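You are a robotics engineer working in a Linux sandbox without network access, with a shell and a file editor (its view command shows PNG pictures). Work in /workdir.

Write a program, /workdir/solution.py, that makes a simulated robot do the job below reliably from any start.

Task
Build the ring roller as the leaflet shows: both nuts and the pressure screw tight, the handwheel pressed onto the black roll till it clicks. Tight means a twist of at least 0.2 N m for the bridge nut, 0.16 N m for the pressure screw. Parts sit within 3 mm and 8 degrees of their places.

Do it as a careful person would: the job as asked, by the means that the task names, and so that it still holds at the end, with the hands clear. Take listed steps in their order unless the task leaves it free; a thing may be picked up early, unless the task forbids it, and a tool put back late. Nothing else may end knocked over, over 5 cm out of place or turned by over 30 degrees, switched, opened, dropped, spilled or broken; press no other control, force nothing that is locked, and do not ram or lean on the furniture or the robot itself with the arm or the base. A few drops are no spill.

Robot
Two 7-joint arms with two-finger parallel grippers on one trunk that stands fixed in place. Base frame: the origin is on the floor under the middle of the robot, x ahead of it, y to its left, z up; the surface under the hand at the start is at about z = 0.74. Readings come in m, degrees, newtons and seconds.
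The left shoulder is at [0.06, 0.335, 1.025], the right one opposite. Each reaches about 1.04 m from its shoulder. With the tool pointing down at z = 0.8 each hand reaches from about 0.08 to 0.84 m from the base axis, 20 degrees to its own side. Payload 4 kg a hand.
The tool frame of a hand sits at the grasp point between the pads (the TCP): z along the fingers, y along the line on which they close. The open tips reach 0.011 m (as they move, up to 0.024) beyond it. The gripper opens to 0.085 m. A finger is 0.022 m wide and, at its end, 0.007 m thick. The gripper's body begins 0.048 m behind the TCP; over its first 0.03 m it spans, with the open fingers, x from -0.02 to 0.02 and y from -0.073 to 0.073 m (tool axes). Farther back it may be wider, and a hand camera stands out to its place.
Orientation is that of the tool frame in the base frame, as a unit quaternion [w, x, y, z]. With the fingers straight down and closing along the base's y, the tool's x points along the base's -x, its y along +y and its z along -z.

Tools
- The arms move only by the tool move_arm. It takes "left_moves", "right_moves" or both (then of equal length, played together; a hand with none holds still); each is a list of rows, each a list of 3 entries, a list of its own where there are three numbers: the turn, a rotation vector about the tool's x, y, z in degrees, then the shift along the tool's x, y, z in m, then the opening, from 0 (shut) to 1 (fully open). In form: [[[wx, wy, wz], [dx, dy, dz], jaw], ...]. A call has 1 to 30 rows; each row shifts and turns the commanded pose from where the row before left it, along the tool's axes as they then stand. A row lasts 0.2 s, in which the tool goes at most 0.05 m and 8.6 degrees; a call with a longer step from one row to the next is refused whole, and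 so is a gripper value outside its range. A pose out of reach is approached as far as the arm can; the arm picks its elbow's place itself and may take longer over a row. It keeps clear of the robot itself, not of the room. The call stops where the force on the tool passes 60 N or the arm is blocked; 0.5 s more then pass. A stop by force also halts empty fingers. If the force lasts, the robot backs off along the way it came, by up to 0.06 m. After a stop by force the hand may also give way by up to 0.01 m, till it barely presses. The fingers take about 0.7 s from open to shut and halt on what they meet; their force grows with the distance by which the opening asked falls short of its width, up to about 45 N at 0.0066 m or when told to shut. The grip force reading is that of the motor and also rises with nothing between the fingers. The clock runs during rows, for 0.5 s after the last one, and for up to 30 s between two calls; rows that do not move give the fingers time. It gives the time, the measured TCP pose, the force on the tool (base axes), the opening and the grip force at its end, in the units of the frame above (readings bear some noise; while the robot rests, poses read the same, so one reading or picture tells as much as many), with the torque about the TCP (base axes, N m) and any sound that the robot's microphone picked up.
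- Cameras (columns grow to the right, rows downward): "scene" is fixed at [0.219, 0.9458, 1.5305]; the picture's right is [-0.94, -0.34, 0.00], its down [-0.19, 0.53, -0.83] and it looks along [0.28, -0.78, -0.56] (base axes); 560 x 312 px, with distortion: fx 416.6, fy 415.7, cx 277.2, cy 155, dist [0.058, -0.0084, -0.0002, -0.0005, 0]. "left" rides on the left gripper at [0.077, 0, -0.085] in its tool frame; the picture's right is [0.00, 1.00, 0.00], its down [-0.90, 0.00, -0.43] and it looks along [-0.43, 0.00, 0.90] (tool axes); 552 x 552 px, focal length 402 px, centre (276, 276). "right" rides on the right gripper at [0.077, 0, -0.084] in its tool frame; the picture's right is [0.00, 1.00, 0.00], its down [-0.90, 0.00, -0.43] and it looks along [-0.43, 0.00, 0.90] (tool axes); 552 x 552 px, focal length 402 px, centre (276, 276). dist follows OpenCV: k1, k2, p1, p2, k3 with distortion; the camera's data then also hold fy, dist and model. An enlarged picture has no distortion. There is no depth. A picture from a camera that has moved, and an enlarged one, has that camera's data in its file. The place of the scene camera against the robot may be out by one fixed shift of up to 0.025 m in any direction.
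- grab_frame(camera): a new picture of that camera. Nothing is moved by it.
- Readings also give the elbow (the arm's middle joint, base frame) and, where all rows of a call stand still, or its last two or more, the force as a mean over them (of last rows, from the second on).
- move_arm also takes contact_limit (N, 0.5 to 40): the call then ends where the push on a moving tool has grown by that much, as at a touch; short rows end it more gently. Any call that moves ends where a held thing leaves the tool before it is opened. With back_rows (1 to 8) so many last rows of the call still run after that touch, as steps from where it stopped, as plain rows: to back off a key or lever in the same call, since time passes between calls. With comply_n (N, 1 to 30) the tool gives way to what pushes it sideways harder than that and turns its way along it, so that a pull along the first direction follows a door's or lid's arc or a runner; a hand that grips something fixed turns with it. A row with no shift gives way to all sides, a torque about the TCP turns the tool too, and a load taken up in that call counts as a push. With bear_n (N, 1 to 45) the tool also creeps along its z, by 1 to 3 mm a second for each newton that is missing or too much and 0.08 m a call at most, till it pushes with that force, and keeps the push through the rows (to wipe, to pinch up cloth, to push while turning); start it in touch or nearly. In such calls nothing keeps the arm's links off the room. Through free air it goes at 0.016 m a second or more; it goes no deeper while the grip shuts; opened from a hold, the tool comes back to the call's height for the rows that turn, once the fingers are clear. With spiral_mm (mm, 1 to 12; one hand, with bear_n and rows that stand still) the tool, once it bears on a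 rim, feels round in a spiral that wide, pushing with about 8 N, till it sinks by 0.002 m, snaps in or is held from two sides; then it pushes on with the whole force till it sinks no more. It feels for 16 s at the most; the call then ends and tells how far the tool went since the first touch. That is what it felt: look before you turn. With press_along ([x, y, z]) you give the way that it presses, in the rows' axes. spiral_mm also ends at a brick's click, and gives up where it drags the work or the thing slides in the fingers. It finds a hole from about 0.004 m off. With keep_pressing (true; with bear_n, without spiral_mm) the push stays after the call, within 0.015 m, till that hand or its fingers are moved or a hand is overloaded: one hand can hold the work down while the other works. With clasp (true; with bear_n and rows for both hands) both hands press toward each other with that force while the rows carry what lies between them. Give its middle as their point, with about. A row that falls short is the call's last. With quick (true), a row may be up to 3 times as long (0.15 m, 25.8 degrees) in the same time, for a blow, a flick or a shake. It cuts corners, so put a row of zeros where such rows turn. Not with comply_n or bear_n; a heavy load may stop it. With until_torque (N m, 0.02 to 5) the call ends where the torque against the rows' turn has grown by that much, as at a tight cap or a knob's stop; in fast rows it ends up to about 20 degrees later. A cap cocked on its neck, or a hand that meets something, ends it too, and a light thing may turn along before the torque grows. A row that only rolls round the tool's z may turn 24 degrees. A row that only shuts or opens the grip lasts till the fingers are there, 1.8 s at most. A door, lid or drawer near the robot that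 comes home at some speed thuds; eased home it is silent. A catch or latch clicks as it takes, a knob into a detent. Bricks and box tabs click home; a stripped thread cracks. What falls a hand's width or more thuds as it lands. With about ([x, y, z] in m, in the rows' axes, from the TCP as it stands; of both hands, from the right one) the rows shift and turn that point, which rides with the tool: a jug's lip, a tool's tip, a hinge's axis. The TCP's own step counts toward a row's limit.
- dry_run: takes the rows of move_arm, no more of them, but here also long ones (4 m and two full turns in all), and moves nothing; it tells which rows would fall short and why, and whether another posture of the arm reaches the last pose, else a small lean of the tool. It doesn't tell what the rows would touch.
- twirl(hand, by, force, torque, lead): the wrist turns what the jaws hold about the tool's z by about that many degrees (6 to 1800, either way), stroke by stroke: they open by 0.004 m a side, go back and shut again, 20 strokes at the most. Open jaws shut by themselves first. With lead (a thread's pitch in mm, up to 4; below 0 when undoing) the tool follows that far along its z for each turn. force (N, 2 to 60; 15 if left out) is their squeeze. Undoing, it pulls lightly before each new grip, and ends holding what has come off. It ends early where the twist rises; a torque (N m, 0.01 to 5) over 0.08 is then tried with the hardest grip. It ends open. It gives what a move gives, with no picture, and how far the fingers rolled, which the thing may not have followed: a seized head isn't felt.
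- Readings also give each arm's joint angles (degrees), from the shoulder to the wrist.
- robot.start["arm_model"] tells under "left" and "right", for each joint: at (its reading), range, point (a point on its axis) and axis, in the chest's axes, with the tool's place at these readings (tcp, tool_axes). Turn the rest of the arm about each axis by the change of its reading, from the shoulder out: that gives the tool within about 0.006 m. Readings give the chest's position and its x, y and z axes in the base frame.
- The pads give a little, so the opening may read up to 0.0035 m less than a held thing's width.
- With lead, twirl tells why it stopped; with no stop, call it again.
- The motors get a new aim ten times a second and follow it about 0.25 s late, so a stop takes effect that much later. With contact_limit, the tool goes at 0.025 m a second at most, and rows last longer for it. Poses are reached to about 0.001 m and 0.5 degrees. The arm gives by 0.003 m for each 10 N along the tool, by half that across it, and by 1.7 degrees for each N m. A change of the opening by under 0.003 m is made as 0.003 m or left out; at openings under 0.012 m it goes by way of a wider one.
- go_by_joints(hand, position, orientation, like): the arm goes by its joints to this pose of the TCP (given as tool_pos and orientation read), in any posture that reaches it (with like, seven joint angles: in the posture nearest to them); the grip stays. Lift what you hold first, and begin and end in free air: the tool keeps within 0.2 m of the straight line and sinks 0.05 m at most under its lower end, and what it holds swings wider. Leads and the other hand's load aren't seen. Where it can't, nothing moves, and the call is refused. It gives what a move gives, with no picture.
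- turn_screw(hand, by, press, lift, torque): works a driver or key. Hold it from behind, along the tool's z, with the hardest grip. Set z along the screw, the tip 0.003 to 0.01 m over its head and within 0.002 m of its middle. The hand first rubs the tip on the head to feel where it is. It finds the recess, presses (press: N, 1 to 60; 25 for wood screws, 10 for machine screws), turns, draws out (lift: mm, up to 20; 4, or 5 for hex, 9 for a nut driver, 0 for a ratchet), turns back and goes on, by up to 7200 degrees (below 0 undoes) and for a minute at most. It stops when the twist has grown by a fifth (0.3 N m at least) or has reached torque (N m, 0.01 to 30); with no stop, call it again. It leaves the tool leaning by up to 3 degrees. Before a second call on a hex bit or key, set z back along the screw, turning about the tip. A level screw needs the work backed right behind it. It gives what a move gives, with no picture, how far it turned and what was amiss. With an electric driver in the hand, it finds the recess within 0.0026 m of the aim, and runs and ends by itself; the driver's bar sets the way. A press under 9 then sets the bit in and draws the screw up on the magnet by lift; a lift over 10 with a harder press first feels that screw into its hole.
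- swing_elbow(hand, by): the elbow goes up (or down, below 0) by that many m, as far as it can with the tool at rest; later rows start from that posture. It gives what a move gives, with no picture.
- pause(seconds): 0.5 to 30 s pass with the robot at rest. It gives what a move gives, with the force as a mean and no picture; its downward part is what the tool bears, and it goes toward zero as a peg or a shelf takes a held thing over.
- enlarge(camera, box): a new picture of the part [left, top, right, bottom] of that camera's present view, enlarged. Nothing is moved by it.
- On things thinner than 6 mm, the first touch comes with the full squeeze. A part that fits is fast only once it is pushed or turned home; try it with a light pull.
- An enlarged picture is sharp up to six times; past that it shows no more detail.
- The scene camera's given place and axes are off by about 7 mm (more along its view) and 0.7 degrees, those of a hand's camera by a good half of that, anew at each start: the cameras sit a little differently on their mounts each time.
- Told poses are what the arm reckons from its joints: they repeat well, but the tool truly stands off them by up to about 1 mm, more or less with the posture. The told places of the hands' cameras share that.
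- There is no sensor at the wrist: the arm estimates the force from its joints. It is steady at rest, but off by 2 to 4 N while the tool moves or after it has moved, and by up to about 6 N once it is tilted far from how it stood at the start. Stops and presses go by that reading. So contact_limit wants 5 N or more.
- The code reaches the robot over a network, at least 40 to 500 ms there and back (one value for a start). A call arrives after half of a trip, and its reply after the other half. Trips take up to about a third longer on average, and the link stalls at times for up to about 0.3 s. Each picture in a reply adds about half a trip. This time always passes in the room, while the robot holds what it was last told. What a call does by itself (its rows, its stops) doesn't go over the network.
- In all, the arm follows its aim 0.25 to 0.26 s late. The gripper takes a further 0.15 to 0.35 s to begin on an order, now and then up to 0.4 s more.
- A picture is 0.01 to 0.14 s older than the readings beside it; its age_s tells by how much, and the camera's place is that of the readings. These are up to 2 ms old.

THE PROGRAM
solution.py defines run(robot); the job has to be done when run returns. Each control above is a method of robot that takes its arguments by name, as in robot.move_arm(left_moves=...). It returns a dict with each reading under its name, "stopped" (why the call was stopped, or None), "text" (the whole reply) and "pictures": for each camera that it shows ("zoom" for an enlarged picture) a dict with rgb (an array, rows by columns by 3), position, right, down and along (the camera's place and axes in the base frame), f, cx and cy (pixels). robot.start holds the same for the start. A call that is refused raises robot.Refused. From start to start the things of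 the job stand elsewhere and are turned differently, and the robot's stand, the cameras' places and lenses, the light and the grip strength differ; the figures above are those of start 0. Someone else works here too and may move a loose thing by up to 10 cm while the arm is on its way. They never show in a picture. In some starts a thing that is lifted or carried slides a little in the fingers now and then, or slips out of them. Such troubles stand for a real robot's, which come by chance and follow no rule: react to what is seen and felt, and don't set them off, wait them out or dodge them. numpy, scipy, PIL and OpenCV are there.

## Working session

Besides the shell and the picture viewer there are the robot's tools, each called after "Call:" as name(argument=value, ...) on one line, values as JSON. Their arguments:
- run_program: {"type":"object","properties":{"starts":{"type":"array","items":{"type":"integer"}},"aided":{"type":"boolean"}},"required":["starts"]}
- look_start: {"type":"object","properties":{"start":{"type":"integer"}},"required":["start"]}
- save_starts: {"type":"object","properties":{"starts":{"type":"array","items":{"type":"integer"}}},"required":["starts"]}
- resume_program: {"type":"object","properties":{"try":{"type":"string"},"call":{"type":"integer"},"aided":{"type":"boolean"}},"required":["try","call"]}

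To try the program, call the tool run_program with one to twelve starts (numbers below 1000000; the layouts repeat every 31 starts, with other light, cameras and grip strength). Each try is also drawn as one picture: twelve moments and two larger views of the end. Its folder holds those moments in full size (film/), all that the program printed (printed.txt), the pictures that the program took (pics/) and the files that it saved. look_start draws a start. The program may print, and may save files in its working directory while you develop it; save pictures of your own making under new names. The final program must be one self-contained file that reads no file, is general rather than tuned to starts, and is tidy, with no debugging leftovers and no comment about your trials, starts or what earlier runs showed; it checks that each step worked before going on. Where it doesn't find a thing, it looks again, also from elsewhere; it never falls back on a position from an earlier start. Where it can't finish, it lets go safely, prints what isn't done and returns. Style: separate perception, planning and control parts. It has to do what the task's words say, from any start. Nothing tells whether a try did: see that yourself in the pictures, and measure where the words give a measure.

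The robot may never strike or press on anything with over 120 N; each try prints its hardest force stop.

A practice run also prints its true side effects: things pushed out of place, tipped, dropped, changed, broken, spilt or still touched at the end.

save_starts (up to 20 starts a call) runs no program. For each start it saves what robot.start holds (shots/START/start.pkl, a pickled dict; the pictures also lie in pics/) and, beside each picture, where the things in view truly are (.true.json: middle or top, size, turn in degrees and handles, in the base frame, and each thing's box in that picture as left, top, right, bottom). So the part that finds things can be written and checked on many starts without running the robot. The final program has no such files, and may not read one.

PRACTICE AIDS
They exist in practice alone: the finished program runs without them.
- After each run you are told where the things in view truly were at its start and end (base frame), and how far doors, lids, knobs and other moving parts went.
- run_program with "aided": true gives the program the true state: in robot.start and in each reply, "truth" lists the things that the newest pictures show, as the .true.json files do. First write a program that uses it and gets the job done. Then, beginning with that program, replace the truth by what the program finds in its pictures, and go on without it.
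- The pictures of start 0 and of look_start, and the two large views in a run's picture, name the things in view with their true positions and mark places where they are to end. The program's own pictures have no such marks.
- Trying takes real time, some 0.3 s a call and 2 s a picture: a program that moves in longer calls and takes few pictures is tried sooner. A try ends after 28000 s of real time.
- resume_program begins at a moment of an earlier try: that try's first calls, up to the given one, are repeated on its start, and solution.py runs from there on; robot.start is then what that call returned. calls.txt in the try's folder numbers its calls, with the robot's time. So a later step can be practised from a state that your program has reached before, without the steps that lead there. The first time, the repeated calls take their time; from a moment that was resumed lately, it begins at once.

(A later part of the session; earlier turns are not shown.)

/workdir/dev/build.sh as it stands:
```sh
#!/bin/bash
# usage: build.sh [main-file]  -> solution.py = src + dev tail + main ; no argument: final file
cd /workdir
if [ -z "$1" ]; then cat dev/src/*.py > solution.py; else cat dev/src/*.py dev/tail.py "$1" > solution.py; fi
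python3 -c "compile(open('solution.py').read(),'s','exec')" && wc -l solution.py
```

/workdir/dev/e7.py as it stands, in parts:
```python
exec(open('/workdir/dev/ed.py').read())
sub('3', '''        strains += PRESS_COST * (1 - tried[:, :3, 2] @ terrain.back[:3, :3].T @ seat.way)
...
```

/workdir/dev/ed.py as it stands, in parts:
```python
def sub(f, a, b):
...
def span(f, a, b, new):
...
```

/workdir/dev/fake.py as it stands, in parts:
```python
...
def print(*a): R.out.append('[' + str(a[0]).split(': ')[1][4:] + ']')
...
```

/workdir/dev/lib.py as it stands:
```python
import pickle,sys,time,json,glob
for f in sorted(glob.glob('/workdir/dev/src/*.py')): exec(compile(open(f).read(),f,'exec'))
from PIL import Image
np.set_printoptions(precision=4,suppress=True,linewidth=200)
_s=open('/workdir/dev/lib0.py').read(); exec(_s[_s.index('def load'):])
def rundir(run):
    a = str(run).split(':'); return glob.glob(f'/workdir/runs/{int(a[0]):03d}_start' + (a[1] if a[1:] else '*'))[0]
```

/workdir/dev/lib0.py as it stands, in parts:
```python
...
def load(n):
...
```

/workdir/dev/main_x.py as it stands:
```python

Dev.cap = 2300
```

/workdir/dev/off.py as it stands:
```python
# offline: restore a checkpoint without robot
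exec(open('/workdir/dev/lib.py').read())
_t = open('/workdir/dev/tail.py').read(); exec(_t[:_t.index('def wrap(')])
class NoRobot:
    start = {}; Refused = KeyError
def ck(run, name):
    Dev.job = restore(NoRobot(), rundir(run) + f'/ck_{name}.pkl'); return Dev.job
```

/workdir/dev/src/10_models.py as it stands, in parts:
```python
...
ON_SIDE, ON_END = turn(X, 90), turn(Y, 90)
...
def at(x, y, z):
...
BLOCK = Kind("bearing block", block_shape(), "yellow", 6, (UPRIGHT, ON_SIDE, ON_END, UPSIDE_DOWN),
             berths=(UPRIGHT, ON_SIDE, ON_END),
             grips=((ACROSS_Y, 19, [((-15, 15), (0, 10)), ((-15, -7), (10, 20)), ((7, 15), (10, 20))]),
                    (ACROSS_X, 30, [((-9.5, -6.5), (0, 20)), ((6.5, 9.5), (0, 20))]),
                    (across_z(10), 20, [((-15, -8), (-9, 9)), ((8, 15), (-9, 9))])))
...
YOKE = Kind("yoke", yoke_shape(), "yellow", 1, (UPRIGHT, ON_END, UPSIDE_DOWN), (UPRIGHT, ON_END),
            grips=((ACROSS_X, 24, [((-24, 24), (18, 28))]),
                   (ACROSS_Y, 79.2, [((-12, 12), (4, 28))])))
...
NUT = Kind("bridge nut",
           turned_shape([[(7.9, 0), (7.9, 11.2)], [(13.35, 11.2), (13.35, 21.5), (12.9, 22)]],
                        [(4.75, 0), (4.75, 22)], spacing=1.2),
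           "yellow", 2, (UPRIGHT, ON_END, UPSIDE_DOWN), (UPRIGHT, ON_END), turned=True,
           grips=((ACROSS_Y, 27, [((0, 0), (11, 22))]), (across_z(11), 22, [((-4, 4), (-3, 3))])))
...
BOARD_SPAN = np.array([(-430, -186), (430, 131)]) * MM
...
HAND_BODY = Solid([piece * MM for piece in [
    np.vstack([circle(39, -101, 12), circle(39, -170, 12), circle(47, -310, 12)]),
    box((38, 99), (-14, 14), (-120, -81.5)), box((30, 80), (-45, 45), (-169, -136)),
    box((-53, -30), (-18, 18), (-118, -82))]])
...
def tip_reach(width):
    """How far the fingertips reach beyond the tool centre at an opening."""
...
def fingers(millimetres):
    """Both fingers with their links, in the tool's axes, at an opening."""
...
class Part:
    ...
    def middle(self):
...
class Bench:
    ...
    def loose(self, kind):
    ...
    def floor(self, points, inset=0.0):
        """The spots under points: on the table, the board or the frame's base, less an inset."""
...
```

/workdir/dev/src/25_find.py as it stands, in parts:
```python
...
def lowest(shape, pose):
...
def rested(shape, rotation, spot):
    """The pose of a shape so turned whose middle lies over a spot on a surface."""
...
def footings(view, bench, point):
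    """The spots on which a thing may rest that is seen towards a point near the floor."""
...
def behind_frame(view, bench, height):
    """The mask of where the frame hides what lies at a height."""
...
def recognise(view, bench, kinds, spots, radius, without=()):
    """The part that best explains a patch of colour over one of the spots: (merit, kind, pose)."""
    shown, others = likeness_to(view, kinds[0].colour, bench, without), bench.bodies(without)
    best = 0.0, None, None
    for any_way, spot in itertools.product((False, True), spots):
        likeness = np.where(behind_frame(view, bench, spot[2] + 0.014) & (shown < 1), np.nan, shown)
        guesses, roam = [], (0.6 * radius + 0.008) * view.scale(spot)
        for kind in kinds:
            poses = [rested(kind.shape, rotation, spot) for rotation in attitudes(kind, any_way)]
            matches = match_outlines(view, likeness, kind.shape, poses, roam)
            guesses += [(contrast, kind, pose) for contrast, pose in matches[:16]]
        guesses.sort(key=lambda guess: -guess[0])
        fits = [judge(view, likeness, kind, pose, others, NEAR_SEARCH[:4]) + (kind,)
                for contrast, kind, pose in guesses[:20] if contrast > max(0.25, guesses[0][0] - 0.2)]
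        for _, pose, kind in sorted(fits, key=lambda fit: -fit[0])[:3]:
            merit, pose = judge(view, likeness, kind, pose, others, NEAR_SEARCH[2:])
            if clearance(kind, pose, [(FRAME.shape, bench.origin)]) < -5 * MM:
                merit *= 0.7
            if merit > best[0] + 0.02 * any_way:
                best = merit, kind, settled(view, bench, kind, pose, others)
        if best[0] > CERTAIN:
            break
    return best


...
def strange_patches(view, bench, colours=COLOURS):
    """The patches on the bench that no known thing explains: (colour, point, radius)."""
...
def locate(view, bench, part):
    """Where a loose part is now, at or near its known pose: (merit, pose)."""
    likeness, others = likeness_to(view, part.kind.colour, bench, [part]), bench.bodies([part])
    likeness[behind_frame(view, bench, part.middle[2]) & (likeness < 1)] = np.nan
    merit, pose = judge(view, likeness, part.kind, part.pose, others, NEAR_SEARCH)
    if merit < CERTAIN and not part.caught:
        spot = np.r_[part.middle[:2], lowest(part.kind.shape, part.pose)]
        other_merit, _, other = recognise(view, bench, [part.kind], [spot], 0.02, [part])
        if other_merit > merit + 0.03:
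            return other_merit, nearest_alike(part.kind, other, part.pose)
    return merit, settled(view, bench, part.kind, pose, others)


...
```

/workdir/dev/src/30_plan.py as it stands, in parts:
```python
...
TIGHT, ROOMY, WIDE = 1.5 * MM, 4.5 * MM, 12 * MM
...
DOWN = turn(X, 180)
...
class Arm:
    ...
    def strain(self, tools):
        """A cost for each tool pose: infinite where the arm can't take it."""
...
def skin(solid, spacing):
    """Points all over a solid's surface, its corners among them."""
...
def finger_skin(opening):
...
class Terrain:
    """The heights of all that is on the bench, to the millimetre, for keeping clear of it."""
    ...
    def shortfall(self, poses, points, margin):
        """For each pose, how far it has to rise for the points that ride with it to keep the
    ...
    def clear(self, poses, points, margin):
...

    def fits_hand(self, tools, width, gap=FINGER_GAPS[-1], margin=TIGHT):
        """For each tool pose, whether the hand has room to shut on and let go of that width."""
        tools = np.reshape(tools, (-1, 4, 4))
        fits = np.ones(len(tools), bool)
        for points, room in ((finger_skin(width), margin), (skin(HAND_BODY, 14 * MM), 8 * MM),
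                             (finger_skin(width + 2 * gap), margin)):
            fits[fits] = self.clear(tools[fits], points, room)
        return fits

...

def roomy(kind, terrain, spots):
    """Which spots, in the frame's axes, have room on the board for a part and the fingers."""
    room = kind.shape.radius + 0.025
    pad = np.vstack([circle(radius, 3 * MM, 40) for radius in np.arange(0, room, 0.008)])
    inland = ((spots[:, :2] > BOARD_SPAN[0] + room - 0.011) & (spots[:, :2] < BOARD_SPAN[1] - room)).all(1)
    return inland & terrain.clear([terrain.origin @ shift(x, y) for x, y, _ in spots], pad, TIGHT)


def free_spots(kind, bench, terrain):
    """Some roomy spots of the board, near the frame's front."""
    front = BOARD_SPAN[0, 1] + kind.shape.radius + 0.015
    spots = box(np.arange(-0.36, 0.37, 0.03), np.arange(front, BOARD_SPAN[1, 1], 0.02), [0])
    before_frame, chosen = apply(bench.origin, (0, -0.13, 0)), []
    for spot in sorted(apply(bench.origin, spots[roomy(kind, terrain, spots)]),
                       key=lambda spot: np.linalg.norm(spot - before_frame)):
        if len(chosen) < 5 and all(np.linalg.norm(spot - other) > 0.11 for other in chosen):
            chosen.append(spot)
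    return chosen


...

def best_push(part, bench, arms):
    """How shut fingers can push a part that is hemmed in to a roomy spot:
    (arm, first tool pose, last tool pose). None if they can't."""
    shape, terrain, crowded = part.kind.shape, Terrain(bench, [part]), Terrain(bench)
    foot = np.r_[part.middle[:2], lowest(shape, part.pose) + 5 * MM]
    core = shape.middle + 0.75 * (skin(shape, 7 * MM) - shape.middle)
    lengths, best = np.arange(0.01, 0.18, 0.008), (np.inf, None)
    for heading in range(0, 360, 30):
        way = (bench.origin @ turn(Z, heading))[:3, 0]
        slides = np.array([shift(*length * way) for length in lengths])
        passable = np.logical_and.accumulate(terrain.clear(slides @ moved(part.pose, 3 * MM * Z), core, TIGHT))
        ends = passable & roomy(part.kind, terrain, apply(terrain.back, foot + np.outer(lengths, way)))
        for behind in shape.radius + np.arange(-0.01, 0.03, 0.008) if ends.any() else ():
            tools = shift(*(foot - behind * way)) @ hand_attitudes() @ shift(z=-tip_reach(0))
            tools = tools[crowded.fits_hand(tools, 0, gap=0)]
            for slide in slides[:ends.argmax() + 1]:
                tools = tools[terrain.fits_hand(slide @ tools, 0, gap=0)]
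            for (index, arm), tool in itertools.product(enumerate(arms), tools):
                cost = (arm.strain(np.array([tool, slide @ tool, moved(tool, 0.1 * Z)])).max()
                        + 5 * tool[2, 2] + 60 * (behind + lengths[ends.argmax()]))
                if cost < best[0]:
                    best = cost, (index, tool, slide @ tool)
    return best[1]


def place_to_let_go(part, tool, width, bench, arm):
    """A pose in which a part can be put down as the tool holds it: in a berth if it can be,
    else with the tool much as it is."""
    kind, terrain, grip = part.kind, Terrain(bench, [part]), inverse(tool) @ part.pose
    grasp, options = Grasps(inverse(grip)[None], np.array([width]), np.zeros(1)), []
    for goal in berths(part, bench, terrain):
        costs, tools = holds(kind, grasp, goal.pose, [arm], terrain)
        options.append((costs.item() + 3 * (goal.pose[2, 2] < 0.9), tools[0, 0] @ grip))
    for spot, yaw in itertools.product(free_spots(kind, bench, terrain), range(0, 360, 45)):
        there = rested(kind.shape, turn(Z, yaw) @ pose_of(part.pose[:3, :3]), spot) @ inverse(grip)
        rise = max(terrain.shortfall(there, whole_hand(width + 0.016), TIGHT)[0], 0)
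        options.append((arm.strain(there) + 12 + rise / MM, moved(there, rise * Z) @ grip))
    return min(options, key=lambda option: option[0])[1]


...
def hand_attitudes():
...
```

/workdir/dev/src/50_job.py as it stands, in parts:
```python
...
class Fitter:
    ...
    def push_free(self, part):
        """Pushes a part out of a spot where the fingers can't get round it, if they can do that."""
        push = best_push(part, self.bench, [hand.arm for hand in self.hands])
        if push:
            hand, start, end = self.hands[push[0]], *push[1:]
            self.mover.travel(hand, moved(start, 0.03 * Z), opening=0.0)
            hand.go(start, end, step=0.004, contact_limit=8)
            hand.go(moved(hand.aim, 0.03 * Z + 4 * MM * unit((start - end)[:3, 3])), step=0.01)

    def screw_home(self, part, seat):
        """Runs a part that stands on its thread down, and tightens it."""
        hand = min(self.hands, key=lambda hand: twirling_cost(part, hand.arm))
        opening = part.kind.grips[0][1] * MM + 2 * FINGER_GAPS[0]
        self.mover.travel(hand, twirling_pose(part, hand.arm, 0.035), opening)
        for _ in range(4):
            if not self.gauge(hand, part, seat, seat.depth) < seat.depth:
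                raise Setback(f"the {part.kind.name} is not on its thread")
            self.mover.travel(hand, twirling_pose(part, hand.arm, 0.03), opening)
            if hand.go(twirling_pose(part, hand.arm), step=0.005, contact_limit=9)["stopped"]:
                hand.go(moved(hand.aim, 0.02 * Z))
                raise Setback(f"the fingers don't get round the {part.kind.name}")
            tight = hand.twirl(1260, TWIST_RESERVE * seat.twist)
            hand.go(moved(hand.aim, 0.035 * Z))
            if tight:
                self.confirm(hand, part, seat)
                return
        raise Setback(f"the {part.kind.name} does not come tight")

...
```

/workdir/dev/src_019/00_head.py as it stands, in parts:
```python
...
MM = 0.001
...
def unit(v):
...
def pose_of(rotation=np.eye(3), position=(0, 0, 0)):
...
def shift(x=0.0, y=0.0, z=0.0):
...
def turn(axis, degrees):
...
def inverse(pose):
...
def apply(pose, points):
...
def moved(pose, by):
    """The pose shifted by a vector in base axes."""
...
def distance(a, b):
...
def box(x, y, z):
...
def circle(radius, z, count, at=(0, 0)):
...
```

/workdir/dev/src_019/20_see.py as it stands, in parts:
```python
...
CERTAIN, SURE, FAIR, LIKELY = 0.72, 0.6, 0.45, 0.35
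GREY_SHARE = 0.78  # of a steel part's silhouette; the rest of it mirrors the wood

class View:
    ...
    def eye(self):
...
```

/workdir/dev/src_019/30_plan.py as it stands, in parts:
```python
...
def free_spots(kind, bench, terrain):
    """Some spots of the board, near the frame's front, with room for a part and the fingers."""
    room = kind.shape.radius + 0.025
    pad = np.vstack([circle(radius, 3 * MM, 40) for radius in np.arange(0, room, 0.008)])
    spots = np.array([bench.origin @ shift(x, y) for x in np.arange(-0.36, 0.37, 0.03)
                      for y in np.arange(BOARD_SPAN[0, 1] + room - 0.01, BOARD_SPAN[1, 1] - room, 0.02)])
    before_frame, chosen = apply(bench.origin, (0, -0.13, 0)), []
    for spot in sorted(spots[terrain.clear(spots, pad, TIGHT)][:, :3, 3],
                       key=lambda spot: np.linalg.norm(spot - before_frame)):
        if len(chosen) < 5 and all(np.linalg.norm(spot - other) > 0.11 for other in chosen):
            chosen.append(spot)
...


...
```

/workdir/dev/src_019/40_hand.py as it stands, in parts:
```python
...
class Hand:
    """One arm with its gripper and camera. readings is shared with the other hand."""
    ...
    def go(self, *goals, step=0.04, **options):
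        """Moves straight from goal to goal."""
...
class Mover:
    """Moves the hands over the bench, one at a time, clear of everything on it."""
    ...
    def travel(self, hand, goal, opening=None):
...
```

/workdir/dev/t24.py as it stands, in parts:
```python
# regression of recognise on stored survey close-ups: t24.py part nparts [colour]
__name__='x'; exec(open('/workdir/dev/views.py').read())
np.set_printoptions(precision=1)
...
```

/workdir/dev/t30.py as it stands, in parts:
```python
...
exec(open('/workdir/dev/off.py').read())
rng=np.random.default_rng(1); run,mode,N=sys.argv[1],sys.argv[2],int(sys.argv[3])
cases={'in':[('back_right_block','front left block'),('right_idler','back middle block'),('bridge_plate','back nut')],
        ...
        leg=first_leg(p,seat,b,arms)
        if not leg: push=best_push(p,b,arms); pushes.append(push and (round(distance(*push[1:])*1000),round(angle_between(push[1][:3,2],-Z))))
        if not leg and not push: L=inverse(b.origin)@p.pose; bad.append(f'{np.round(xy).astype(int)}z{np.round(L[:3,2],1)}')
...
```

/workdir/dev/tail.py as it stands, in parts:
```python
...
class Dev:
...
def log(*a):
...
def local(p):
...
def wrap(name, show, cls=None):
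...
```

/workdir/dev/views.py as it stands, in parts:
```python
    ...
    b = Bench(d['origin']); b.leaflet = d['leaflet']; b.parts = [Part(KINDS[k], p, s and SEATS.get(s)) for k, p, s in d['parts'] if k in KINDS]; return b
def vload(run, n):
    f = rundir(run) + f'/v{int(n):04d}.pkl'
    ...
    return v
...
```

```bash
cd /workdir && cat > /tmp/e.py <<'EOF'
exec(open('/workdir/dev/ed.py').read())
span('3', "def roomy(", "    before_frame, chosen", '''def free_spots(kind, bench, terrain):
    """Some spots of the board, near the frame's front, with room for a part and the fingers."""
    room = kind.shape.radius + 0.025
    pad = np.vstack([circle(radius, 3 * MM, 40) for radius in np.arange(0, room, 0.008)])
    spots = np.array([bench.origin @ shift(x, y) for x in np.arange(-0.36, 0.37, 0.03)
                      for y in np.arange(BOARD_SPAN[0, 1] + room - 0.01, BOARD_SPAN[1, 1] - room, 0.02)])
''')
sub('3', "sorted(apply(bench.origin, spots[roomy(kind, terrain, spots)]),", "sorted(spots[terrain.clear(spots, pad, TIGHT)][:, :3, 3],")
span('3', "def best_push(", "def place_to_let_go(", '''def best_push(part, bench, arms):
    """How shut fingers can push a part that is hemmed in to where there is more room round it:
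    (arm, first tool pose, last tool pose). None if they can't."""
    shape, terrain, crowded = part.kind.shape, Terrain(bench, [part]), Terrain(bench)
    foot = np.r_[part.middle[:2], min(lowest(shape, part.pose) + 8 * MM, part.middle[2] - 2 * MM)]
    core = part.middle + 3 * MM * Z + 0.75 * (apply(part.pose, skin(shape, 7 * MM)) - part.middle)
    halo = foot + np.vstack([circle(shape.radius + room, 0, 24) for room in (0, 0.012, 0.024)])
    best = 0, None
    for heading, behind in itertools.product(range(0, 360, 30), np.arange(-0.01, 0.03, 0.008)):
        way = (bench.origin @ turn(Z, heading))[:3, 0]
        tools = shift(*foot - (shape.radius + behind) * way) @ hand_attitudes() @ shift(z=-tip_reach(0))
        tools = tools[crowded.fits_hand(tools, 0, gap=0)]
        for length in np.arange(0.008, 0.16, 0.008):
            slide, stroke = shift(*length * way), shift(*(length + max(behind, 0)) * way)
            tools = tools[terrain.fits_hand(stroke @ tools, 0, gap=0)]
            if (not len(tools) or not terrain.clear(slide, core, TIGHT)[0]
                    or bench.floor(foot + length * way, 0.03)[2] < bench.origin[2, 3] - 5 * MM):
                break
            gain = terrain.openness(halo + length * way) - terrain.openness(halo)
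            for index, arm in enumerate(arms):
                costs = (np.max([arm.strain(by @ tools) for by in (slide, shift(z=0.1), np.eye(4))], 0)
                         + 5 * (1 + tools[:, 2, 2]) + 50 * (behind + length) - 60 * gain + 1)
                if costs.min() < best[0]:
                    best = costs.min(), (index, tools[costs.argmin()], stroke @ tools[costs.argmin()])
    return best[1]


''')
sub('3', "    def fits_hand(self", '''    def openness(self, points):
        """The share of the points over which there is nothing."""
        return self.clear([shift(*point) for point in points], [0 * Z], TIGHT).mean()

    def fits_hand(self''')
EOF
python3 /tmp/e.py; (python3 dev/t30.py 19:44 by 20 > /tmp/a.txt 2>&1 &);  python3 dev/t30.py 19:44 in 30; sleep 100; cat /tmp/a.txt
```

```text
front left block 8 / 30 1.3s [-34 -8]z[ 0.9 0.5 -0. ] [-3 53]z[0. 0. 1.] [40 5]z[-0.2 1. -0. ] [-24 -6]z[-0.7 0.7 0. ] [31 8]z[-0. -0. -1.] [10 0]z[-0.9 0.5 0. ] [-1 2]z[-0. -0. -1.] [-72 -3]z[-0.6 -0.8 0. ] [(102, 18), (118, 18), (46, 18)]
back middle block 6 / 30 1.1s [-11 -9]z[-0.3 -1. 0. ] [10 -8]z[ 0.5 0.9 -0. ] [-3 -3]z[ 0.7 0.7 -0. ] [17 8]z[ 1. -0.1 -0. ] [82 17]z[-0. -0. -1.] [5 7]z[-0. -0. -1.] []
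back nut 15 / 30 2.0s [-13 -53]z[-1. -0.1 0. ] [-21 -52]z[-0. -0. -1.] [-6 50]z[-0. -0. -1.] [-10 -8]z[-0. -0. -1.] [10 7]z[0. 0. 1.] [ 0 -5]z[0. 0. 1.] [ 4 10]z[-0. -0. -1.] [ -8 -54]z[ 0.1 -1. 0. ] [-60 52]z[-0. -0. -1.] [-50 50]z[-0. -0. -1.] [-12 53]z[-0.8 0.6 0. ] [ 6 -4]z[0. 0. 1.] [0 3]z[-0.1 1. -0. ] [-18 -5]z[-0. -0. -1.] [-13 -1]z[-0. -0. -1.] []
front left block 3 / 20 1.1s [-135 48]z[-0. -0. -1.] [260 108]z[ 0. 1. -0.] [341 2]z[-1. -0.1 0. ] [(78, 0)]
left idler 0 / 20 0.7s  []
yoke 1 / 20 0.7s [255 72]z[-0.8 -0.6 0. ] []
bridge plate 0 / 20 0.6s  [(46, 18), (86, 18)]
back nut 0 / 20 2.0s  []
pressure screw 0 / 20 1.7s  []
handwheel 1 / 20 1.0s [ 5 82]z[ 1. 0.2 -0. ] []
```

```bash
cd /workdir && cat > dev/t29.py <<'EOF'
__name__='x'; exec(open('/workdir/dev/off.py').read())
J=ck('19:44','back_right_block'); b=J.bench; T=Terrain(b)
for roll in (90,270,0):
  for lean in (0,18,36):
    out=[]
    for x in (-40,-20,0,10,20,30,40,60):
        tool=b.origin@at(x,0,18)@turn(Y,lean)@turn(Z,roll)@DOWN@shift(z=-tip_reach(0))
        out.append(f'{T.shortfall(tool,finger_skin(0),TIGHT)[0]*1000:4.0f}/{T.shortfall(tool,skin(HAND_BODY,14*MM),8*MM)[0]*1000:3.0f}')
    print(roll,lean,' '.join(out))
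EOF
python3 dev/t29.py
```

```text
90 0   -7/  7   -7/  6   -7/ 10   -7/  8   -7/  7   -7/  8   -7/ 10   -7/-31
90 18   -4/ 17   -4/ 17   -4/  9   -4/  9   -4/-34   -4/-53   -4/-59   -4/-63
90 36   -2/ 29   -2/ 18   -2/-33   -2/-43   -2/-52   -2/-53   -2/-83   -2/-69
270 0   -7/ 10   -7/  7   -7/ 10   -7/  8   -7/  6   -7/  8   -7/  7   -7/-31
270 18   -4/  9   -4/ 16   -4/  9   -4/-11   -4/-34   -4/-53   -4/-59   -4/-63
270 36   -2/ 26   -2/  0   -2/-33   -2/-44   -2/-52   -2/-53   -2/-86   -2/-85
0 0   43/ -9   65/ -9   43/ -9   65/ -9   65/ -9   65/ -9   43/ -9   -7/-12
0 18   69/  5   63/ -3   69/ -7   66/-12   63/-16   -3/-16   -3/-23   -3/-52
0 36   69/  7   82/ -6   69/-23   63/-23    8/-25    8/-11    4/-11   -0/ -9
```

```bash
cd /workdir && cat > dev/t29.py <<'EOF'
__name__='x'; exec(open('/workdir/dev/off.py').read())
J=ck('19:44','back_right_block'); b=J.bench; p=b.loose(BLOCK)[0]; arms=[h.arm for h in J.hands]
p.pose=rested(BLOCK.shape,pose_of(b.origin[:3,:3])@turn(Z,192)@ON_SIDE,apply(b.origin,(.04,.005,.01)))
T=Terrain(b)
for roll in (90,270):
  for lean in (18,27,36):
    out=[]
    for x in (-10,-2,6,14,22):
        tool=b.origin@at(x,5,17.5)@turn(Y,lean)@turn(Z,roll)@DOWN@shift(z=-tip_reach(0))
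        out.append(f'{T.shortfall(tool,finger_skin(0),TIGHT)[0]*1000:4.0f}/{T.shortfall(tool,skin(HAND_BODY,14*MM),8*MM)[0]*1000:3.0f}')
    print(roll,lean,' '.join(out),[float(a.strain(tool)) for a in arms])
EOF
python3 dev/t29.py
```

```text
90 18   38/ 14   38/  9   33/ 10   33/  5   31/-33 [inf, 0.0]
90 27   44/ 14   37/  9   35/-34   29/-44   16/-52 [inf, 0.0]
90 36   47/-29   39/-33   12/-35   17/-43   17/-51 [inf, 0.0]
270 18   38/ 16   38/ 12   33/ 12   33/-10   31/-33 [inf, inf]
270 27   44/ 16   37/ -6   35/-34   29/-44   16/-52 [inf, inf]
270 36   47/-29   39/-33   12/-35   17/-43   17/-51 [inf, inf]
```

```bash
cd /workdir && cat > /tmp/e.py <<'EOF'
exec(open('/workdir/dev/ed.py').read())
span('3', "    best = 0, None\n    for heading, behind", "def place_to_let_go(", '''    hands = pose_of(bench.origin[:3, :3], foot) @ hand_attitudes() @ shift(z=-tip_reach(0))
    best = -1.0, None
    for heading, behind, aside in itertools.product(range(0, 360, 45), np.arange(-2, 30, 8) * MM,
                                                    np.arange(-10, 11, 5) * MM):
        way, side, _ = (bench.origin @ turn(Z, heading))[:3, :3].T
        tools = shift(*aside * side - (shape.radius + behind) * way) @ hands
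        tools = tools[crowded.fits_hand(tools, 0, gap=0)]
        for length in np.arange(0.008, 0.16, 0.008):
            stroke = shift(*(length + behind) * way)
            tools = tools[terrain.fits_hand(stroke @ tools, 0, gap=0)]
            on_board = bench.floor(foot + length * way, 0.03)[2] > bench.origin[2, 3] - 5 * MM
            if not (len(tools) and on_board and terrain.clear(shift(*length * way), core, TIGHT)[0]):
                break
            gain = terrain.openness(halo + length * way) - terrain.openness(halo)
            for index, arm in enumerate(arms):
                costs = (np.max([arm.strain(by @ tools) for by in (stroke, shift(z=0.1), np.eye(4))], 0)
                         + 5 * (1 + tools[:, 2, 2]) + 50 * (behind + length + 8 * abs(aside)) - 60 * gain)
                if costs.min() < best[0]:
                    best = costs.min(), (index, tools[costs.argmin()], stroke @ tools[costs.argmin()])
    return best[1]


''')
sub('3', '''        for length in np.arange(0.008, 0.16, 0.008):
            stroke = shift(*(length + behind) * way)
''', '''        for travel in np.arange(0.008, 0.18, 0.008):
            stroke, length = shift(*travel * way), max(travel - behind, 0)
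''')
sub('3', "50 * (behind + length + 8", "50 * (travel + 8")
EOF
python3 /tmp/e.py; (python3 dev/t30.py 19:61 in 20 > /tmp/a.txt 2>&1 &);  python3 dev/t30.py 19:44 in 30; cat /tmp/a.txt
```

```text
front left block 8 / 30 2.1s [-34 -8]z[ 0.9 0.5 -0. ] [-3 53]z[0. 0. 1.] [40 5]z[-0.2 1. -0. ] [-24 -6]z[-0.7 0.7 0. ] [31 8]z[-0. -0. -1.] [10 0]z[-0.9 0.5 0. ] [-1 2]z[-0. -0. -1.] [-72 -3]z[-0.6 -0.8 0. ] [(96, 18), (120, 18), (48, 18)]
back middle block 6 / 30 1.3s [-11 -9]z[-0.3 -1. 0. ] [10 -8]z[ 0.5 0.9 -0. ] [-3 -3]z[ 0.7 0.7 -0. ] [17 8]z[ 1. -0.1 -0. ] [82 17]z[-0. -0. -1.] [5 7]z[-0. -0. -1.] []
back nut 14 / 30 2.3s [-13 -53]z[-1. -0.1 0. ] [-21 -52]z[-0. -0. -1.] [-6 50]z[-0. -0. -1.] [-10 -8]z[-0. -0. -1.] [10 7]z[0. 0. 1.] [ 0 -5]z[0. 0. 1.] [ 4 10]z[-0. -0. -1.] [ -8 -54]z[ 0.1 -1. 0. ] [-50 50]z[-0. -0. -1.] [-12 53]z[-0.8 0.6 0. ] [ 6 -4]z[0. 0. 1.] [0 3]z[-0.1 1. -0. ] [-18 -5]z[-0. -0. -1.] [-13 -1]z[-0. -0. -1.] [(72, 18)]
front left block 6 / 20 2.2s [-34 -8]z[0.9 0.5 0. ] [-3 53]z[-0. 0. 1.] [40 5]z[-0.2 1. -0. ] [-24 -6]z[-0.7 0.7 -0. ] [31 8]z[ 0. -0. -1.] [10 0]z[-0.9 0.4 -0. ] [(96, 18), (112, 18)]
back middle block 6 / 20 1.5s [14 51]z[-0.2 -1. 0. ] [-80 -13]z[ 0. -0. -1.] [-1 2]z[ 0. -0. -1.] [-11 -9]z[-0.2 -1. 0. ] [10 -8]z[ 0.5 0.9 -0. ] [-3 -3]z[ 0.7 0.7 -0. ] []
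back nut 5 / 20 1.9s [-11 -50]z[-0. 0. 1.] [5 7]z[ 0. -0. -1.] [2 8]z[ 0. -0. -1.] [-6 54]z[ 0. -0. -1.] [72 0]z[ 0. -0. -1.] []
```

```bash
cd /workdir && cat > /tmp/e.py <<'EOF'
exec(open('/workdir/dev/ed.py').read())
span('3', "    best = -1.0, None\n", "            on_board =", '''    best = -1.0, None
    for heading, aside in itertools.product(range(0, 360, 45), np.arange(-10, 11, 5) * MM):
        way, side, _ = (bench.origin @ turn(Z, heading))[:3, :3].T
        tools = np.array([shift(*aside * side - behind * way) @ hands
                          for behind in shape.radius + np.arange(0, 0.045, 0.006)])
        fits = crowded.fits_hand(tools, 0, gap=0).reshape(tools.shape[:2])
        tools = tools[fits & (fits.cumsum(0) == 1)]
        for length in np.arange(0, 0.18, 0.008):
            stroke = shift(*(length + 5 * MM) * way)
            tools = tools[terrain.fits_hand(stroke @ tools, 0, gap=0)]
''')
sub('3', "50 * (travel + 8", "50 * (length + 8")
EOF
python3 /tmp/e.py; (python3 dev/t30.py 19:61 in 20 > /tmp/a.txt 2>&1 &);  python3 dev/t30.py 19:44 in 30; cat /tmp/a.txt
```

```text
front left block 6 / 30 2.2s [-34 -8]z[ 0.9 0.5 -0. ] [-3 53]z[0. 0. 1.] [-24 -6]z[-0.7 0.7 0. ] [31 8]z[-0. -0. -1.] [10 0]z[-0.9 0.5 0. ] [-1 2]z[-0. -0. -1.] [(77, 36), (85, 18), (109, 18), (37, 18), (29, 18)]
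back middle block 6 / 30 1.6s [-11 -9]z[-0.3 -1. 0. ] [10 -8]z[ 0.5 0.9 -0. ] [-3 -3]z[ 0.7 0.7 -0. ] [17 8]z[ 1. -0.1 -0. ] [82 17]z[-0. -0. -1.] [5 7]z[-0. -0. -1.] []
back nut 14 / 30 2.4s [-13 -53]z[-1. -0.1 0. ] [-21 -52]z[-0. -0. -1.] [-6 50]z[-0. -0. -1.] [-10 -8]z[-0. -0. -1.] [10 7]z[0. 0. 1.] [ 0 -5]z[0. 0. 1.] [ 4 10]z[-0. -0. -1.] [ -8 -54]z[ 0.1 -1. 0. ] [-50 50]z[-0. -0. -1.] [-12 53]z[-0.8 0.6 0. ] [ 6 -4]z[0. 0. 1.] [0 3]z[-0.1 1. -0. ] [-18 -5]z[-0. -0. -1.] [-13 -1]z[-0. -0. -1.] [(61, 18)]
front left block 5 / 20 2.4s [-34 -8]z[0.9 0.5 0. ] [-3 53]z[-0. 0. 1.] [-24 -6]z[-0.7 0.7 -0. ] [31 8]z[ 0. -0. -1.] [10 0]z[-0.9 0.4 -0. ] [(77, 36), (85, 18), (109, 18)]
back middle block 6 / 20 1.7s [14 51]z[-0.2 -1. 0. ] [-80 -13]z[ 0. -0. -1.] [-1 2]z[ 0. -0. -1.] [-11 -9]z[-0.2 -1. 0. ] [10 -8]z[ 0.5 0.9 -0. ] [-3 -3]z[ 0.7 0.7 -0. ] []
back nut 5 / 20 2.3s [-11 -50]z[-0. 0. 1.] [5 7]z[ 0. -0. -1.] [2 8]z[ 0. -0. -1.] [-6 54]z[ 0. -0. -1.] [72 0]z[ 0. -0. -1.] []
```

```bash
cd /workdir && cp dev/t30.py /tmp/t30.py && python3 - <<'EOF'
s=open('/tmp/t30.py').read()
s=s.replace("rng=np.random","""
def fits_hand(self, tools, width, gap=float(os.environ['GAP'])*MM, margin=TIGHT):
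    tools = np.reshape(tools, (-1, 4, 4)); fits = np.ones(len(tools), bool)
    near=skin(HAND_BODY,7*MM); near=near[near[:,2]>-.125]; far=skin(HAND_BODY,14*MM); far=far[far[:,2]<-.12]
    for points, room in ((finger_skin(width), margin), (near,margin),(far, 8 * MM),(finger_skin(width + 2 * gap), margin)):
        fits[fits] = self.clear(tools[fits], points, room)
    return fits
Terrain.fits_hand=fits_hand
rng=np.random""",1)
open('/tmp/t30.py','w').write(s)
EOF
(GAP=2 python3 /tmp/t30.py 19:44 in 30 > /tmp/a.txt 2>&1 &); GAP=3.5 python3 /tmp/t30.py 19:44 in 30; sleep 10; cat /tmp/a.txt
```

```text
front left block 3 / 30 1.6s [31 8]z[-0. -0. -1.] [10 0]z[-0.9 0.5 0. ] [-1 2]z[-0. -0. -1.] [(53, 18), (77, 36), (85, 18), (109, 18), (77, 18), (37, 0), (29, 0)]
back middle block 6 / 30 1.3s [-11 -9]z[-0.3 -1. 0. ] [10 -8]z[ 0.5 0.9 -0. ] [-3 -3]z[ 0.7 0.7 -0. ] [17 8]z[ 1. -0.1 -0. ] [82 17]z[-0. -0. -1.] [5 7]z[-0. -0. -1.] []
back nut 14 / 30 2.6s [-13 -53]z[-1. -0.1 0. ] [-21 -52]z[-0. -0. -1.] [-6 50]z[-0. -0. -1.] [-10 -8]z[-0. -0. -1.] [10 7]z[0. 0. 1.] [ 0 -5]z[0. 0. 1.] [ 4 10]z[-0. -0. -1.] [ -8 -54]z[ 0.1 -1. 0. ] [-50 50]z[-0. -0. -1.] [-12 53]z[-0.8 0.6 0. ] [ 6 -4]z[0. 0. 1.] [0 3]z[-0.1 1. -0. ] [-18 -5]z[-0. -0. -1.] [-13 -1]z[-0. -0. -1.] []
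front left block 3 / 30 1.6s [31 8]z[-0. -0. -1.] [10 0]z[-0.9 0.5 0. ] [-1 2]z[-0. -0. -1.] [(53, 18), (77, 36), (85, 18), (109, 18), (77, 18), (37, 0), (29, 0)]
back middle block 6 / 30 1.3s [-11 -9]z[-0.3 -1. 0. ] [10 -8]z[ 0.5 0.9 -0. ] [-3 -3]z[ 0.7 0.7 -0. ] [17 8]z[ 1. -0.1 -0. ] [82 17]z[-0. -0. -1.] [5 7]z[-0. -0. -1.] []
back nut 14 / 30 2.7s [-13 -53]z[-1. -0.1 0. ] [-21 -52]z[-0. -0. -1.] [-6 50]z[-0. -0. -1.] [-10 -8]z[-0. -0. -1.] [10 7]z[0. 0. 1.] [ 0 -5]z[0. 0. 1.] [ 4 10]z[-0. -0. -1.] [ -8 -54]z[ 0.1 -1. 0. ] [-50 50]z[-0. -0. -1.] [-12 53]z[-0.8 0.6 0. ] [ 6 -4]z[0. 0. 1.] [0 3]z[-0.1 1. -0. ] [-18 -5]z[-0. -0. -1.] [-13 -1]z[-0. -0. -1.] []
```

```bash
cd /workdir && cat > /tmp/e.py <<'EOF'
exec(open('/workdir/dev/ed.py').read())
span('3', "def best_push(", "def place_to_let_go(", '''def pushes(part, foot, bench):
    """The ways in which shut fingers can push a part over the board, level with its foot:
    (how far off its middle they push, their first poses, the part's shift)."""
    shape, terrain, crowded = part.kind.shape, Terrain(bench, [part]), Terrain(bench)
    core = part.middle + 3 * MM * Z + 0.75 * (apply(part.pose, skin(shape, 7 * MM)) - part.middle)
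    fist = np.vstack([finger_skin(0), skin(HAND_BODY, 8 * MM)])
    hands = np.array([turn(Y, ahead) @ turn(X, sideways) @ turn(Z, roll) @ DOWN @ shift(z=-tip_reach(0))
                      for ahead, sideways, roll in box(range(-36, 37, 12), (-18, 0, 18), range(0, 360, 90))])
    for heading, aside in itertools.product(range(0, 360, 45), np.arange(-10, 11, 5) * MM):
        axes = pose_of(bench.origin[:3, :3], foot) @ turn(Z, heading)
        tools = np.array([axes @ shift(-shape.radius - gap, aside) @ hands
                          for gap in np.arange(0, 0.045, 0.006)])
        fits = crowded.clear(tools, fist, TIGHT).reshape(tools.shape[:2])
        tools = tools[fits & (fits.cumsum(0) == 1)]
        for stroke in np.outer(np.arange(0.008, 0.18, 0.008), axes[:3, 0]):
            tools = tools[terrain.clear(shift(*stroke) @ tools, fist, TIGHT)]
            on_board = bench.floor(foot + stroke, 0.03)[2] > bench.origin[2, 3] - 5 * MM
            if not (len(tools) and on_board and terrain.clear(shift(*stroke), core, TIGHT)[0]):
                break
            yield abs(aside), tools, stroke


def best_push(part, bench, arms):
    """The push that gains a hemmed-in part the most room: (arm, first tool pose, stroke).
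    None if no push is of use."""
    shape, terrain = part.kind.shape, Terrain(bench, [part])
    foot = np.r_[part.middle[:2], min(lowest(shape, part.pose) + 8 * MM, part.middle[2] - 2 * MM)]
    halo = foot + np.vstack([circle(shape.radius + room, 0, 24) for room in (0, 0.012, 0.024)])
    least, best = -1.0, None
    for aside, tools, stroke in pushes(part, foot, bench):
        gain = terrain.openness(halo + stroke) - terrain.openness(halo)
        effort = 5 * (1 + tools[:, 2, 2]) + 50 * np.linalg.norm(stroke) + 400 * aside
        for index, arm in enumerate(arms):
            strains = np.max([arm.strain(shift(*by) @ tools) for by in (0 * Z, 0.1 * Z, stroke)], 0)
            costs = strains + effort - 60 * gain
            if costs.min() < least:
                least, best = costs.min(), (index, tools[costs.argmin()], stroke)
    return best


''')
span('5', "            hand, start, end = self.hands[push[0]]", "    def screw_home(", '''            hand, start, stroke = self.hands[push[0]], *push[1:]
            self.mover.travel(hand, moved(start, 0.03 * Z), opening=0.0)
            hand.go(start, moved(start, stroke), step=0.004, contact_limit=8)
            hand.go(moved(hand.aim, 0.03 * Z - 3 * MM * unit(stroke)), step=0.01)

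''')
sub('t30.py', "round(distance(*push[1:])*1000)", "round(np.linalg.norm(push[2])*1000)")
EOF
python3 /tmp/e.py; cat > dev/t29.py <<'EOF'
__name__='x'; exec(open('/workdir/dev/off.py').read())
J=ck('19:43','front_left_block'); b=J.bench; p=b.loose(BLOCK)[0]; arms=[h.arm for h in J.hands]
p.pose=rested(BLOCK.shape,pose_of(b.origin[:3,:3])@turn(Z,94)@ON_SIDE,apply(b.origin,(.029,-.0075,.01)))
t=time.time(); q=best_push(p,b,arms); print(q and (q[0],local(q[1]),q[2]),time.time()-t)
EOF
(python3 dev/t30.py 19:61 in 20 > /tmp/a.txt 2>&1 &); python3 dev/t29.py; python3 dev/t30.py 19:44 in 30; cat /tmp/a.txt
```

```text
(1, '[ 4.86 -2.5  37.09] z[-0.59  0.   -0.81] x[ 0.  1. -0.]', array([ 0.  , -0.09, -0.  ])) 1.571939468383789
Traceback (most recent call last):
  File "/workdir/dev/t30.py", line 16, in <module>
    if not leg: push=best_push(p,b,arms); pushes.append(push and (round(np.linalg.norm(push[2])*1000),round(angle_between(push[1][:3,2],-Z))))
                     ~~~~~~~~~^^^^^^^^^^
  File "/workdir/dev/src/30_plan.py", line 436, in best_push
    for aside, tools, stroke in pushes(part, foot, bench):
                                ~~~~~~^^^^^^^^^^^^^^^^^^^
TypeError: 'list' object is not callableTraceback (most recent call last):
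  File "/workdir/dev/t30.py", line 16, in <module>
    if not leg: push=best_push(p,b,arms); pushes.append(push and (round(np.linalg.norm(push[2])*1000),round(angle_between(push[1][:3,2],-Z))))
                     ~~~~~~~~~^^^^^^^^^^
  File "/workdir/dev/src/30_plan.py", line 436, in best_push
    for aside, tools, stroke in pushes(part, foot, bench):
                                ~~~~~~^^^^^^^^^^^^^^^^^^^
TypeError: 'list' object is not callable
```

```bash
cd /workdir && sed -i 's/pushes/PU/g' dev/t30.py && cat > dev/main_drop.py <<'EOF'

Dev.cap = 2600
Dev.travelling = False
def before(): Dev.rng = np.random.default_rng(Dev.number); Dev.dropped = []
_travel = Mover.travel
def travel(s, hand, *a, **k):
    Dev.travelling = True
    try: return _travel(s, hand, *a, **k)
    finally: Dev.travelling = False
Mover.travel = travel
_follow = Hand.follow
def follow(s, poses, openings=None, **k):
    if Dev.travelling and s.load and Dev.dropped.count(s.load.kind) < 1 + (s.load.kind is BLOCK) and Dev.rng.random() < (.17 if s.load.kind is BLOCK else .3):
        n = Dev.rng.integers(len(poses)); Dev.dropped.append(s.load.kind)
        _follow(s, poses[:n + 1]); log('PRINT', 'DROP', s.load.kind.name, np.round(apply(inverse(Dev.job.bench.origin) @ s.pose @ s.grip, s.load.kind.shape.middle) * 1000))
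        _follow(s, [s.aim], [min(s.grip_width + .016, .085)]); _follow(s, [s.aim], [0.0])
    return _follow(s, poses, openings, **k)
Hand.follow = follow
wrap('best_push', lambda r, p, *a: f'PRINT {local(p.pose)} -> {r and (r[0], local(r[1]), r[2])}')
EOF
cat >> dev/main_x.py <<'EOF'
wrap('best_push', lambda r, p, *a: f'PRINT {local(p.pose)} -> {r and (r[0], local(r[1]), r[2])}')
EOF
(python3 dev/t24.py 0 2 > /tmp/r0.txt 2>&1 &); timeout 560 python3 dev/t24.py 1 2 > /tmp/r1.txt 2>&1; sleep 10; cat /tmp/r0.txt /tmp/r1.txt | wc -l; grep -hv " OK " /tmp/r0.txt /tmp/r1.txt | cut -c1-150
```

```text
424
16:0 40 pressure screw 0.1 -> pressure screw 0.08 BAD bridge nut [-1.  -4.6 21.8] tilt 157/0 1.2s
16:19 290 pressure screw 0.6 nopatch
16:2 287 pressure screw 0.57 nopatch
17:11 252 bridge nut 0.69 nopatch
17:14 50 bridge nut 0.44 nopatch
17:14 103 pressure screw 0.25 -> pressure screw 0.11 BAD idler roll [-15.4 -39.   -7.5] tilt 90/90 5.7s
17:14 119 pressure screw 0.15 -> pressure screw 0.12 BAD idler roll [9.  4.  5.2] tilt 44/90 1.2s
17:14 157 idler roll 0.01 -> idler roll 0.01 BAD bridge nut [ 9.  57.7 -2.1] tilt 90/0 1.6s
17:14 207 pressure screw 0.03 -> pressure screw 0.04 BAD green work t-shirt [ -74.6 -113.4  -27.5] tilt 90/None 1.5s
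17:14 228 pressure screw 0.06 -> idler roll 0.06 BAD bridge nut [-120.3  -72.    -2.1] tilt 90/0 1.6s
17:14 234 drive roll 0.03 -> drive roll 0.05 BAD bridge nut [-96.6 -40.2  17.5] tilt 135/0 1.5s
17:16 43 drive roll 0.09 -> pressure screw 0.06 BAD idler roll [127.6  -4.4  -1.5] tilt 140/90 1.4s
17:17 52 pressure screw 0.08 nopatch
17:18 42 pressure screw 0.11 nopatch
17:18 54 bridge nut 0.15 -> bridge nut 0.13 BAD idler roll [-43.7  -4.6 -11.9] tilt 66/90 2.2s
17:24 118 pressure screw 0.09 -> pressure screw 0.25 BAD bearing block [-99.3  -3.7  16.3] tilt 89/0 1.3s
17:24 175 pressure screw 0.1 -> pressure screw 0.07 BAD roller frame [ 35.   60.8 -37.8] tilt 85/0 3.7s
17:24 177 pressure screw 0.09 -> pressure screw 0.22 BAD roller frame [ 17.   60.9 -24.4] tilt 180/0 8.6s
17:24 199 pressure screw 0.11 -> pressure screw 0.11 BAD bearing block [113.5 114.8   0.9] tilt 99/0 1.4s
17:27 37 pressure screw 0.14 -> pressure screw 0.10 BAD roller frame [-29.2  -3.6 -37.2] tilt 88/0 4.3s
17:28 42 bridge nut 0.58 nopatch
17:9 42 pressure screw 0.08 nopatch
16:0 32 yoke 0.43 -> yoke 0.55 BAD pressure yoke [ 6.2  0.7 10.7] tilt 11/9 1.8s
16:2 31 bearing block 0.25 -> bearing block 0.25 BAD pressure yoke [ -6.2 -32.5  10.8] tilt 71/0 2.2s
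17:14 39 pressure screw 0.25 -> pressure screw 0.30 BAD drive roll [-15.2 -16.7  -7.5] tilt 90/90 1.1s
17:14 64 drive roll 0.01 -> idler roll 0.01 BAD bridge nut [-17.4 163.6  -2.1] tilt 90/0 1.8s
17:14 102 pressure screw 0.09 -> pressure screw 0.16 BAD idler roll [-33.7  79.3   4.6] tilt 180/90 4.2s
17:14 231 drive roll 0.05 -> pressure screw 0.07 BAD bridge nut [-106.7  -18.7   -4.5] tilt 90/0 1.5s
17:17 53 pressure screw 0.03 nopatch
17:18 28 bridge nut 0.17 -> bridge nut 0.18 BAD idler roll [-35.7   9.6 -10.8] tilt 90/90 1.9s
17:24 117 pressure screw 0.07 -> pressure screw 0.08 BAD bearing block [-74.  -10.7  26.5] tilt 46/0 1.7s
17:24 151 pressure screw 0.18 -> pressure screw 0.11 BAD roller frame [ 29.2 -25.   10. ] tilt 177/0 6.6s
17:24 176 idler roll 0.25 -> idler roll 0.25 BAD bearing block [154.2 113.9  -1.1] tilt 90/0 1.5s
17:24 196 pressure screw 0.13 -> pressure screw 0.45 BAD roller frame [ 40.7 -22.   -4. ] tilt 165/0 4.6s
```

```bash
cd /workdir && cat > /tmp/e.py <<'EOF'
exec(open('/workdir/dev/ed.py').read())
sub('25', "likeness = np.where(behind_frame(view, bench, spot[2] + 0.014) & (shown < 1), np.nan, shown)", "likeness = np.maximum(shown, UNSEEN * behind_frame(view, bench, spot[2] + 0.014))")
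sub('25', "    likeness[behind_frame(view, bench, part.middle[2]) & (likeness < 1)] = np.nan\n", "    likeness = np.maximum(likeness, UNSEEN * behind_frame(view, bench, part.middle[2]))\n")
sub('2', "GREY_SHARE =", "UNSEEN = 0.4  # the likeness to a part that is granted to what the frame hides\nGREY_SHARE =")
EOF
python3 /tmp/e.py; cat > dev/t29.py <<'EOF'
__name__='x'; exec(open('/workdir/dev/off.py').read()); _v=open('/workdir/dev/views.py').read(); exec(_v[_v.index('def vload'):])
v=vload('19:43',112); b=v.bench; v0=vload('19:43',111)
J=ck('19:43','front_left_block'); arms=[h.arm for h in J.hands]
for colour,point,radius in strange_patches(v0,b,['yellow']):
    t=time.time(); m,k,p=recognise(v,b,[BLOCK,NUT,YOKE],footings(v,b,point),radius); print(round(m,2),k.name,local(p),apply(p,k.shape.middle),time.time()-t)
EOF
python3 dev/t29.py
(python3 dev/t24.py 0 2 grey > /tmp/r0.txt 2>&1 &); timeout 560 python3 dev/t24.py 1 2 grey > /tmp/r1.txt 2>&1; sleep 15; cat /tmp/r0.txt /tmp/r1.txt | wc -l; grep -hE "0\.[2-9]. BAD|0\.[0-4]. OK" /tmp/r0.txt /tmp/r1.txt | cut -c1-150
```

```text
0.54 bearing block [19.65 -6.85 19.5 ] z[1.   0.06 0.  ] x[-0.06  1.    0.  ] [ 0.61 -0.02  0.77] 13.207486629486084
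201
17:14 39 pressure screw 0.25 -> pressure screw 0.30 BAD drive roll [-15.2 -16.7  -7.5] tilt 90/90 1.0s
17:14 137 idler roll 0.37 -> idler roll 0.47 OK idler roll [-0.9 -1.2  0.3] tilt 90/90 1.5s
17:14 145 idler roll 0.36 -> idler roll 0.47 OK idler roll [-0.1 -0.9  0.5] tilt 90/90 1.4s
17:24 118 pressure screw 0.09 -> pressure screw 0.24 BAD bearing block [-99.3  -3.7  16.3] tilt 89/0 1.3s
17:14 101 idler roll 0.34 -> idler roll 0.44 OK idler roll [-2.5 -0.5  1.4] tilt 90/90 3.5s
17:17 293 pressure screw 0.38 -> pressure screw 0.48 OK pressure screw [-0.1 -0.7  0.1] tilt 87/87 1.2s
17:24 176 idler roll 0.25 -> idler roll 0.25 BAD bearing block [154.2 113.9  -1.1] tilt 90/0 1.3s
17:24 196 pressure screw 0.13 -> pressure screw 0.24 BAD bearing block [-37.8  41.4  16.5] tilt 90/0 4.7s
17:24 279 idler roll 0.59 -> drive roll 0.32 OK drive roll [-0.4 -0.1  0.4] tilt 90/90 1.3s
17:3 31 drive roll 0.45 -> drive roll 0.44 OK drive roll [2.1 1.6 0.4] tilt 90/90 1.3s
```

```bash
cd /workdir && cat dev/fk.sh; dev/fk.sh 0 2 5 15 18 19 22 29 32 34 35 37 38 39 40 41 43 44 45 47 48 51 52 54 55 56 57 58 59 61 73 > /tmp/fk.txt; sort -n /tmp/fk.txt | awk '{n=gsub(/>/,">"); m=gsub(/\[/,"["); printf "%s:%s/%s/%d/%d ", $1,$2,$5,n,m}'; echo; grep -E "FAIL|\[|^41" /tmp/fk.txt | cut -c1-330
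```

```text
#!/bin/bash
# dry run of the layouts given, on two cores
cd /workdir; a=(); b=(); i=0; for s in "$@"; do if ((i++ % 2)); then a+=($s); else b+=($s); fi; done
python3 dev/fake.py ${a[@]} > dev/f0.txt 2>&1 & python3 dev/fake.py ${b[@]} > dev/f1.txt 2>&1; wait; cat dev/f0.txt dev/f1.txt | sort -n
0:OK/24/2/0 2:OK/18/0/0 5:OK/14/1/0 15:OK/12/0/0 18:OK/15/1/0 19:OK/13/0/0 22:OK/13/0/0 29:OK/12/0/0 32:OK/19/3/0 34:OK/18/2/0 35:OK/13/1/0 37:OK/19/2/0 38:OK/13/1/0 39:OK/13/0/0 40:OK/16/2/0 41:OK/13/1/1 43:OK/17/2/1 44:OK/13/0/0 45:OK/11/1/0 47:OK/11/0/0 48:OK/17/2/0 51:OK/19/2/0 52:OK/13/0/0 54:OK/12/1/0 55:OK/29/5/0 56:OK/13/1/0 57:OK/17/2/2 58:OK/21/3/0 59:OK/13/1/0 61:OK/12/0/0 73:OK/20/6/0 
41 OK 448s cpu 13 blL4 blL2 blL4 blL2 roR3 roR1 blL7 blL9 roR1 yoL0 plL3 nuL0 nuL1 scR20>@15/15s90 scL7@35/40s78 haL13@31:9.9 [left arm has no clear way] haR14@22:11.1 36N
43 OK 467s cpu 17 blL4 blL3 blL4 blL3 roR2 roR1 blL3 blL43> blR29> blR4 roR0 yoL0 plL2 nuL0 nuL0 scL9@25/50s88 [left arm has no clear way] scR10@30/50s87 haR13@41:9.3 47N
57 OK 480s cpu 17 blL3 blL6 blL4 blL11 roL6 roR2 blL4 blL25> [left arm has no clear way] blR4 roR5 yoL5 plL8 nuL0 nuL0 scR20>@20/5s43 scL7@35/40s78 haL14@31:9.8 [left arm has no clear way] haR15@14:12.2 34N
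```

```bash
cd /workdir && dev/build.sh dev/main_drop.py
```

```text
2421 solution.py
```

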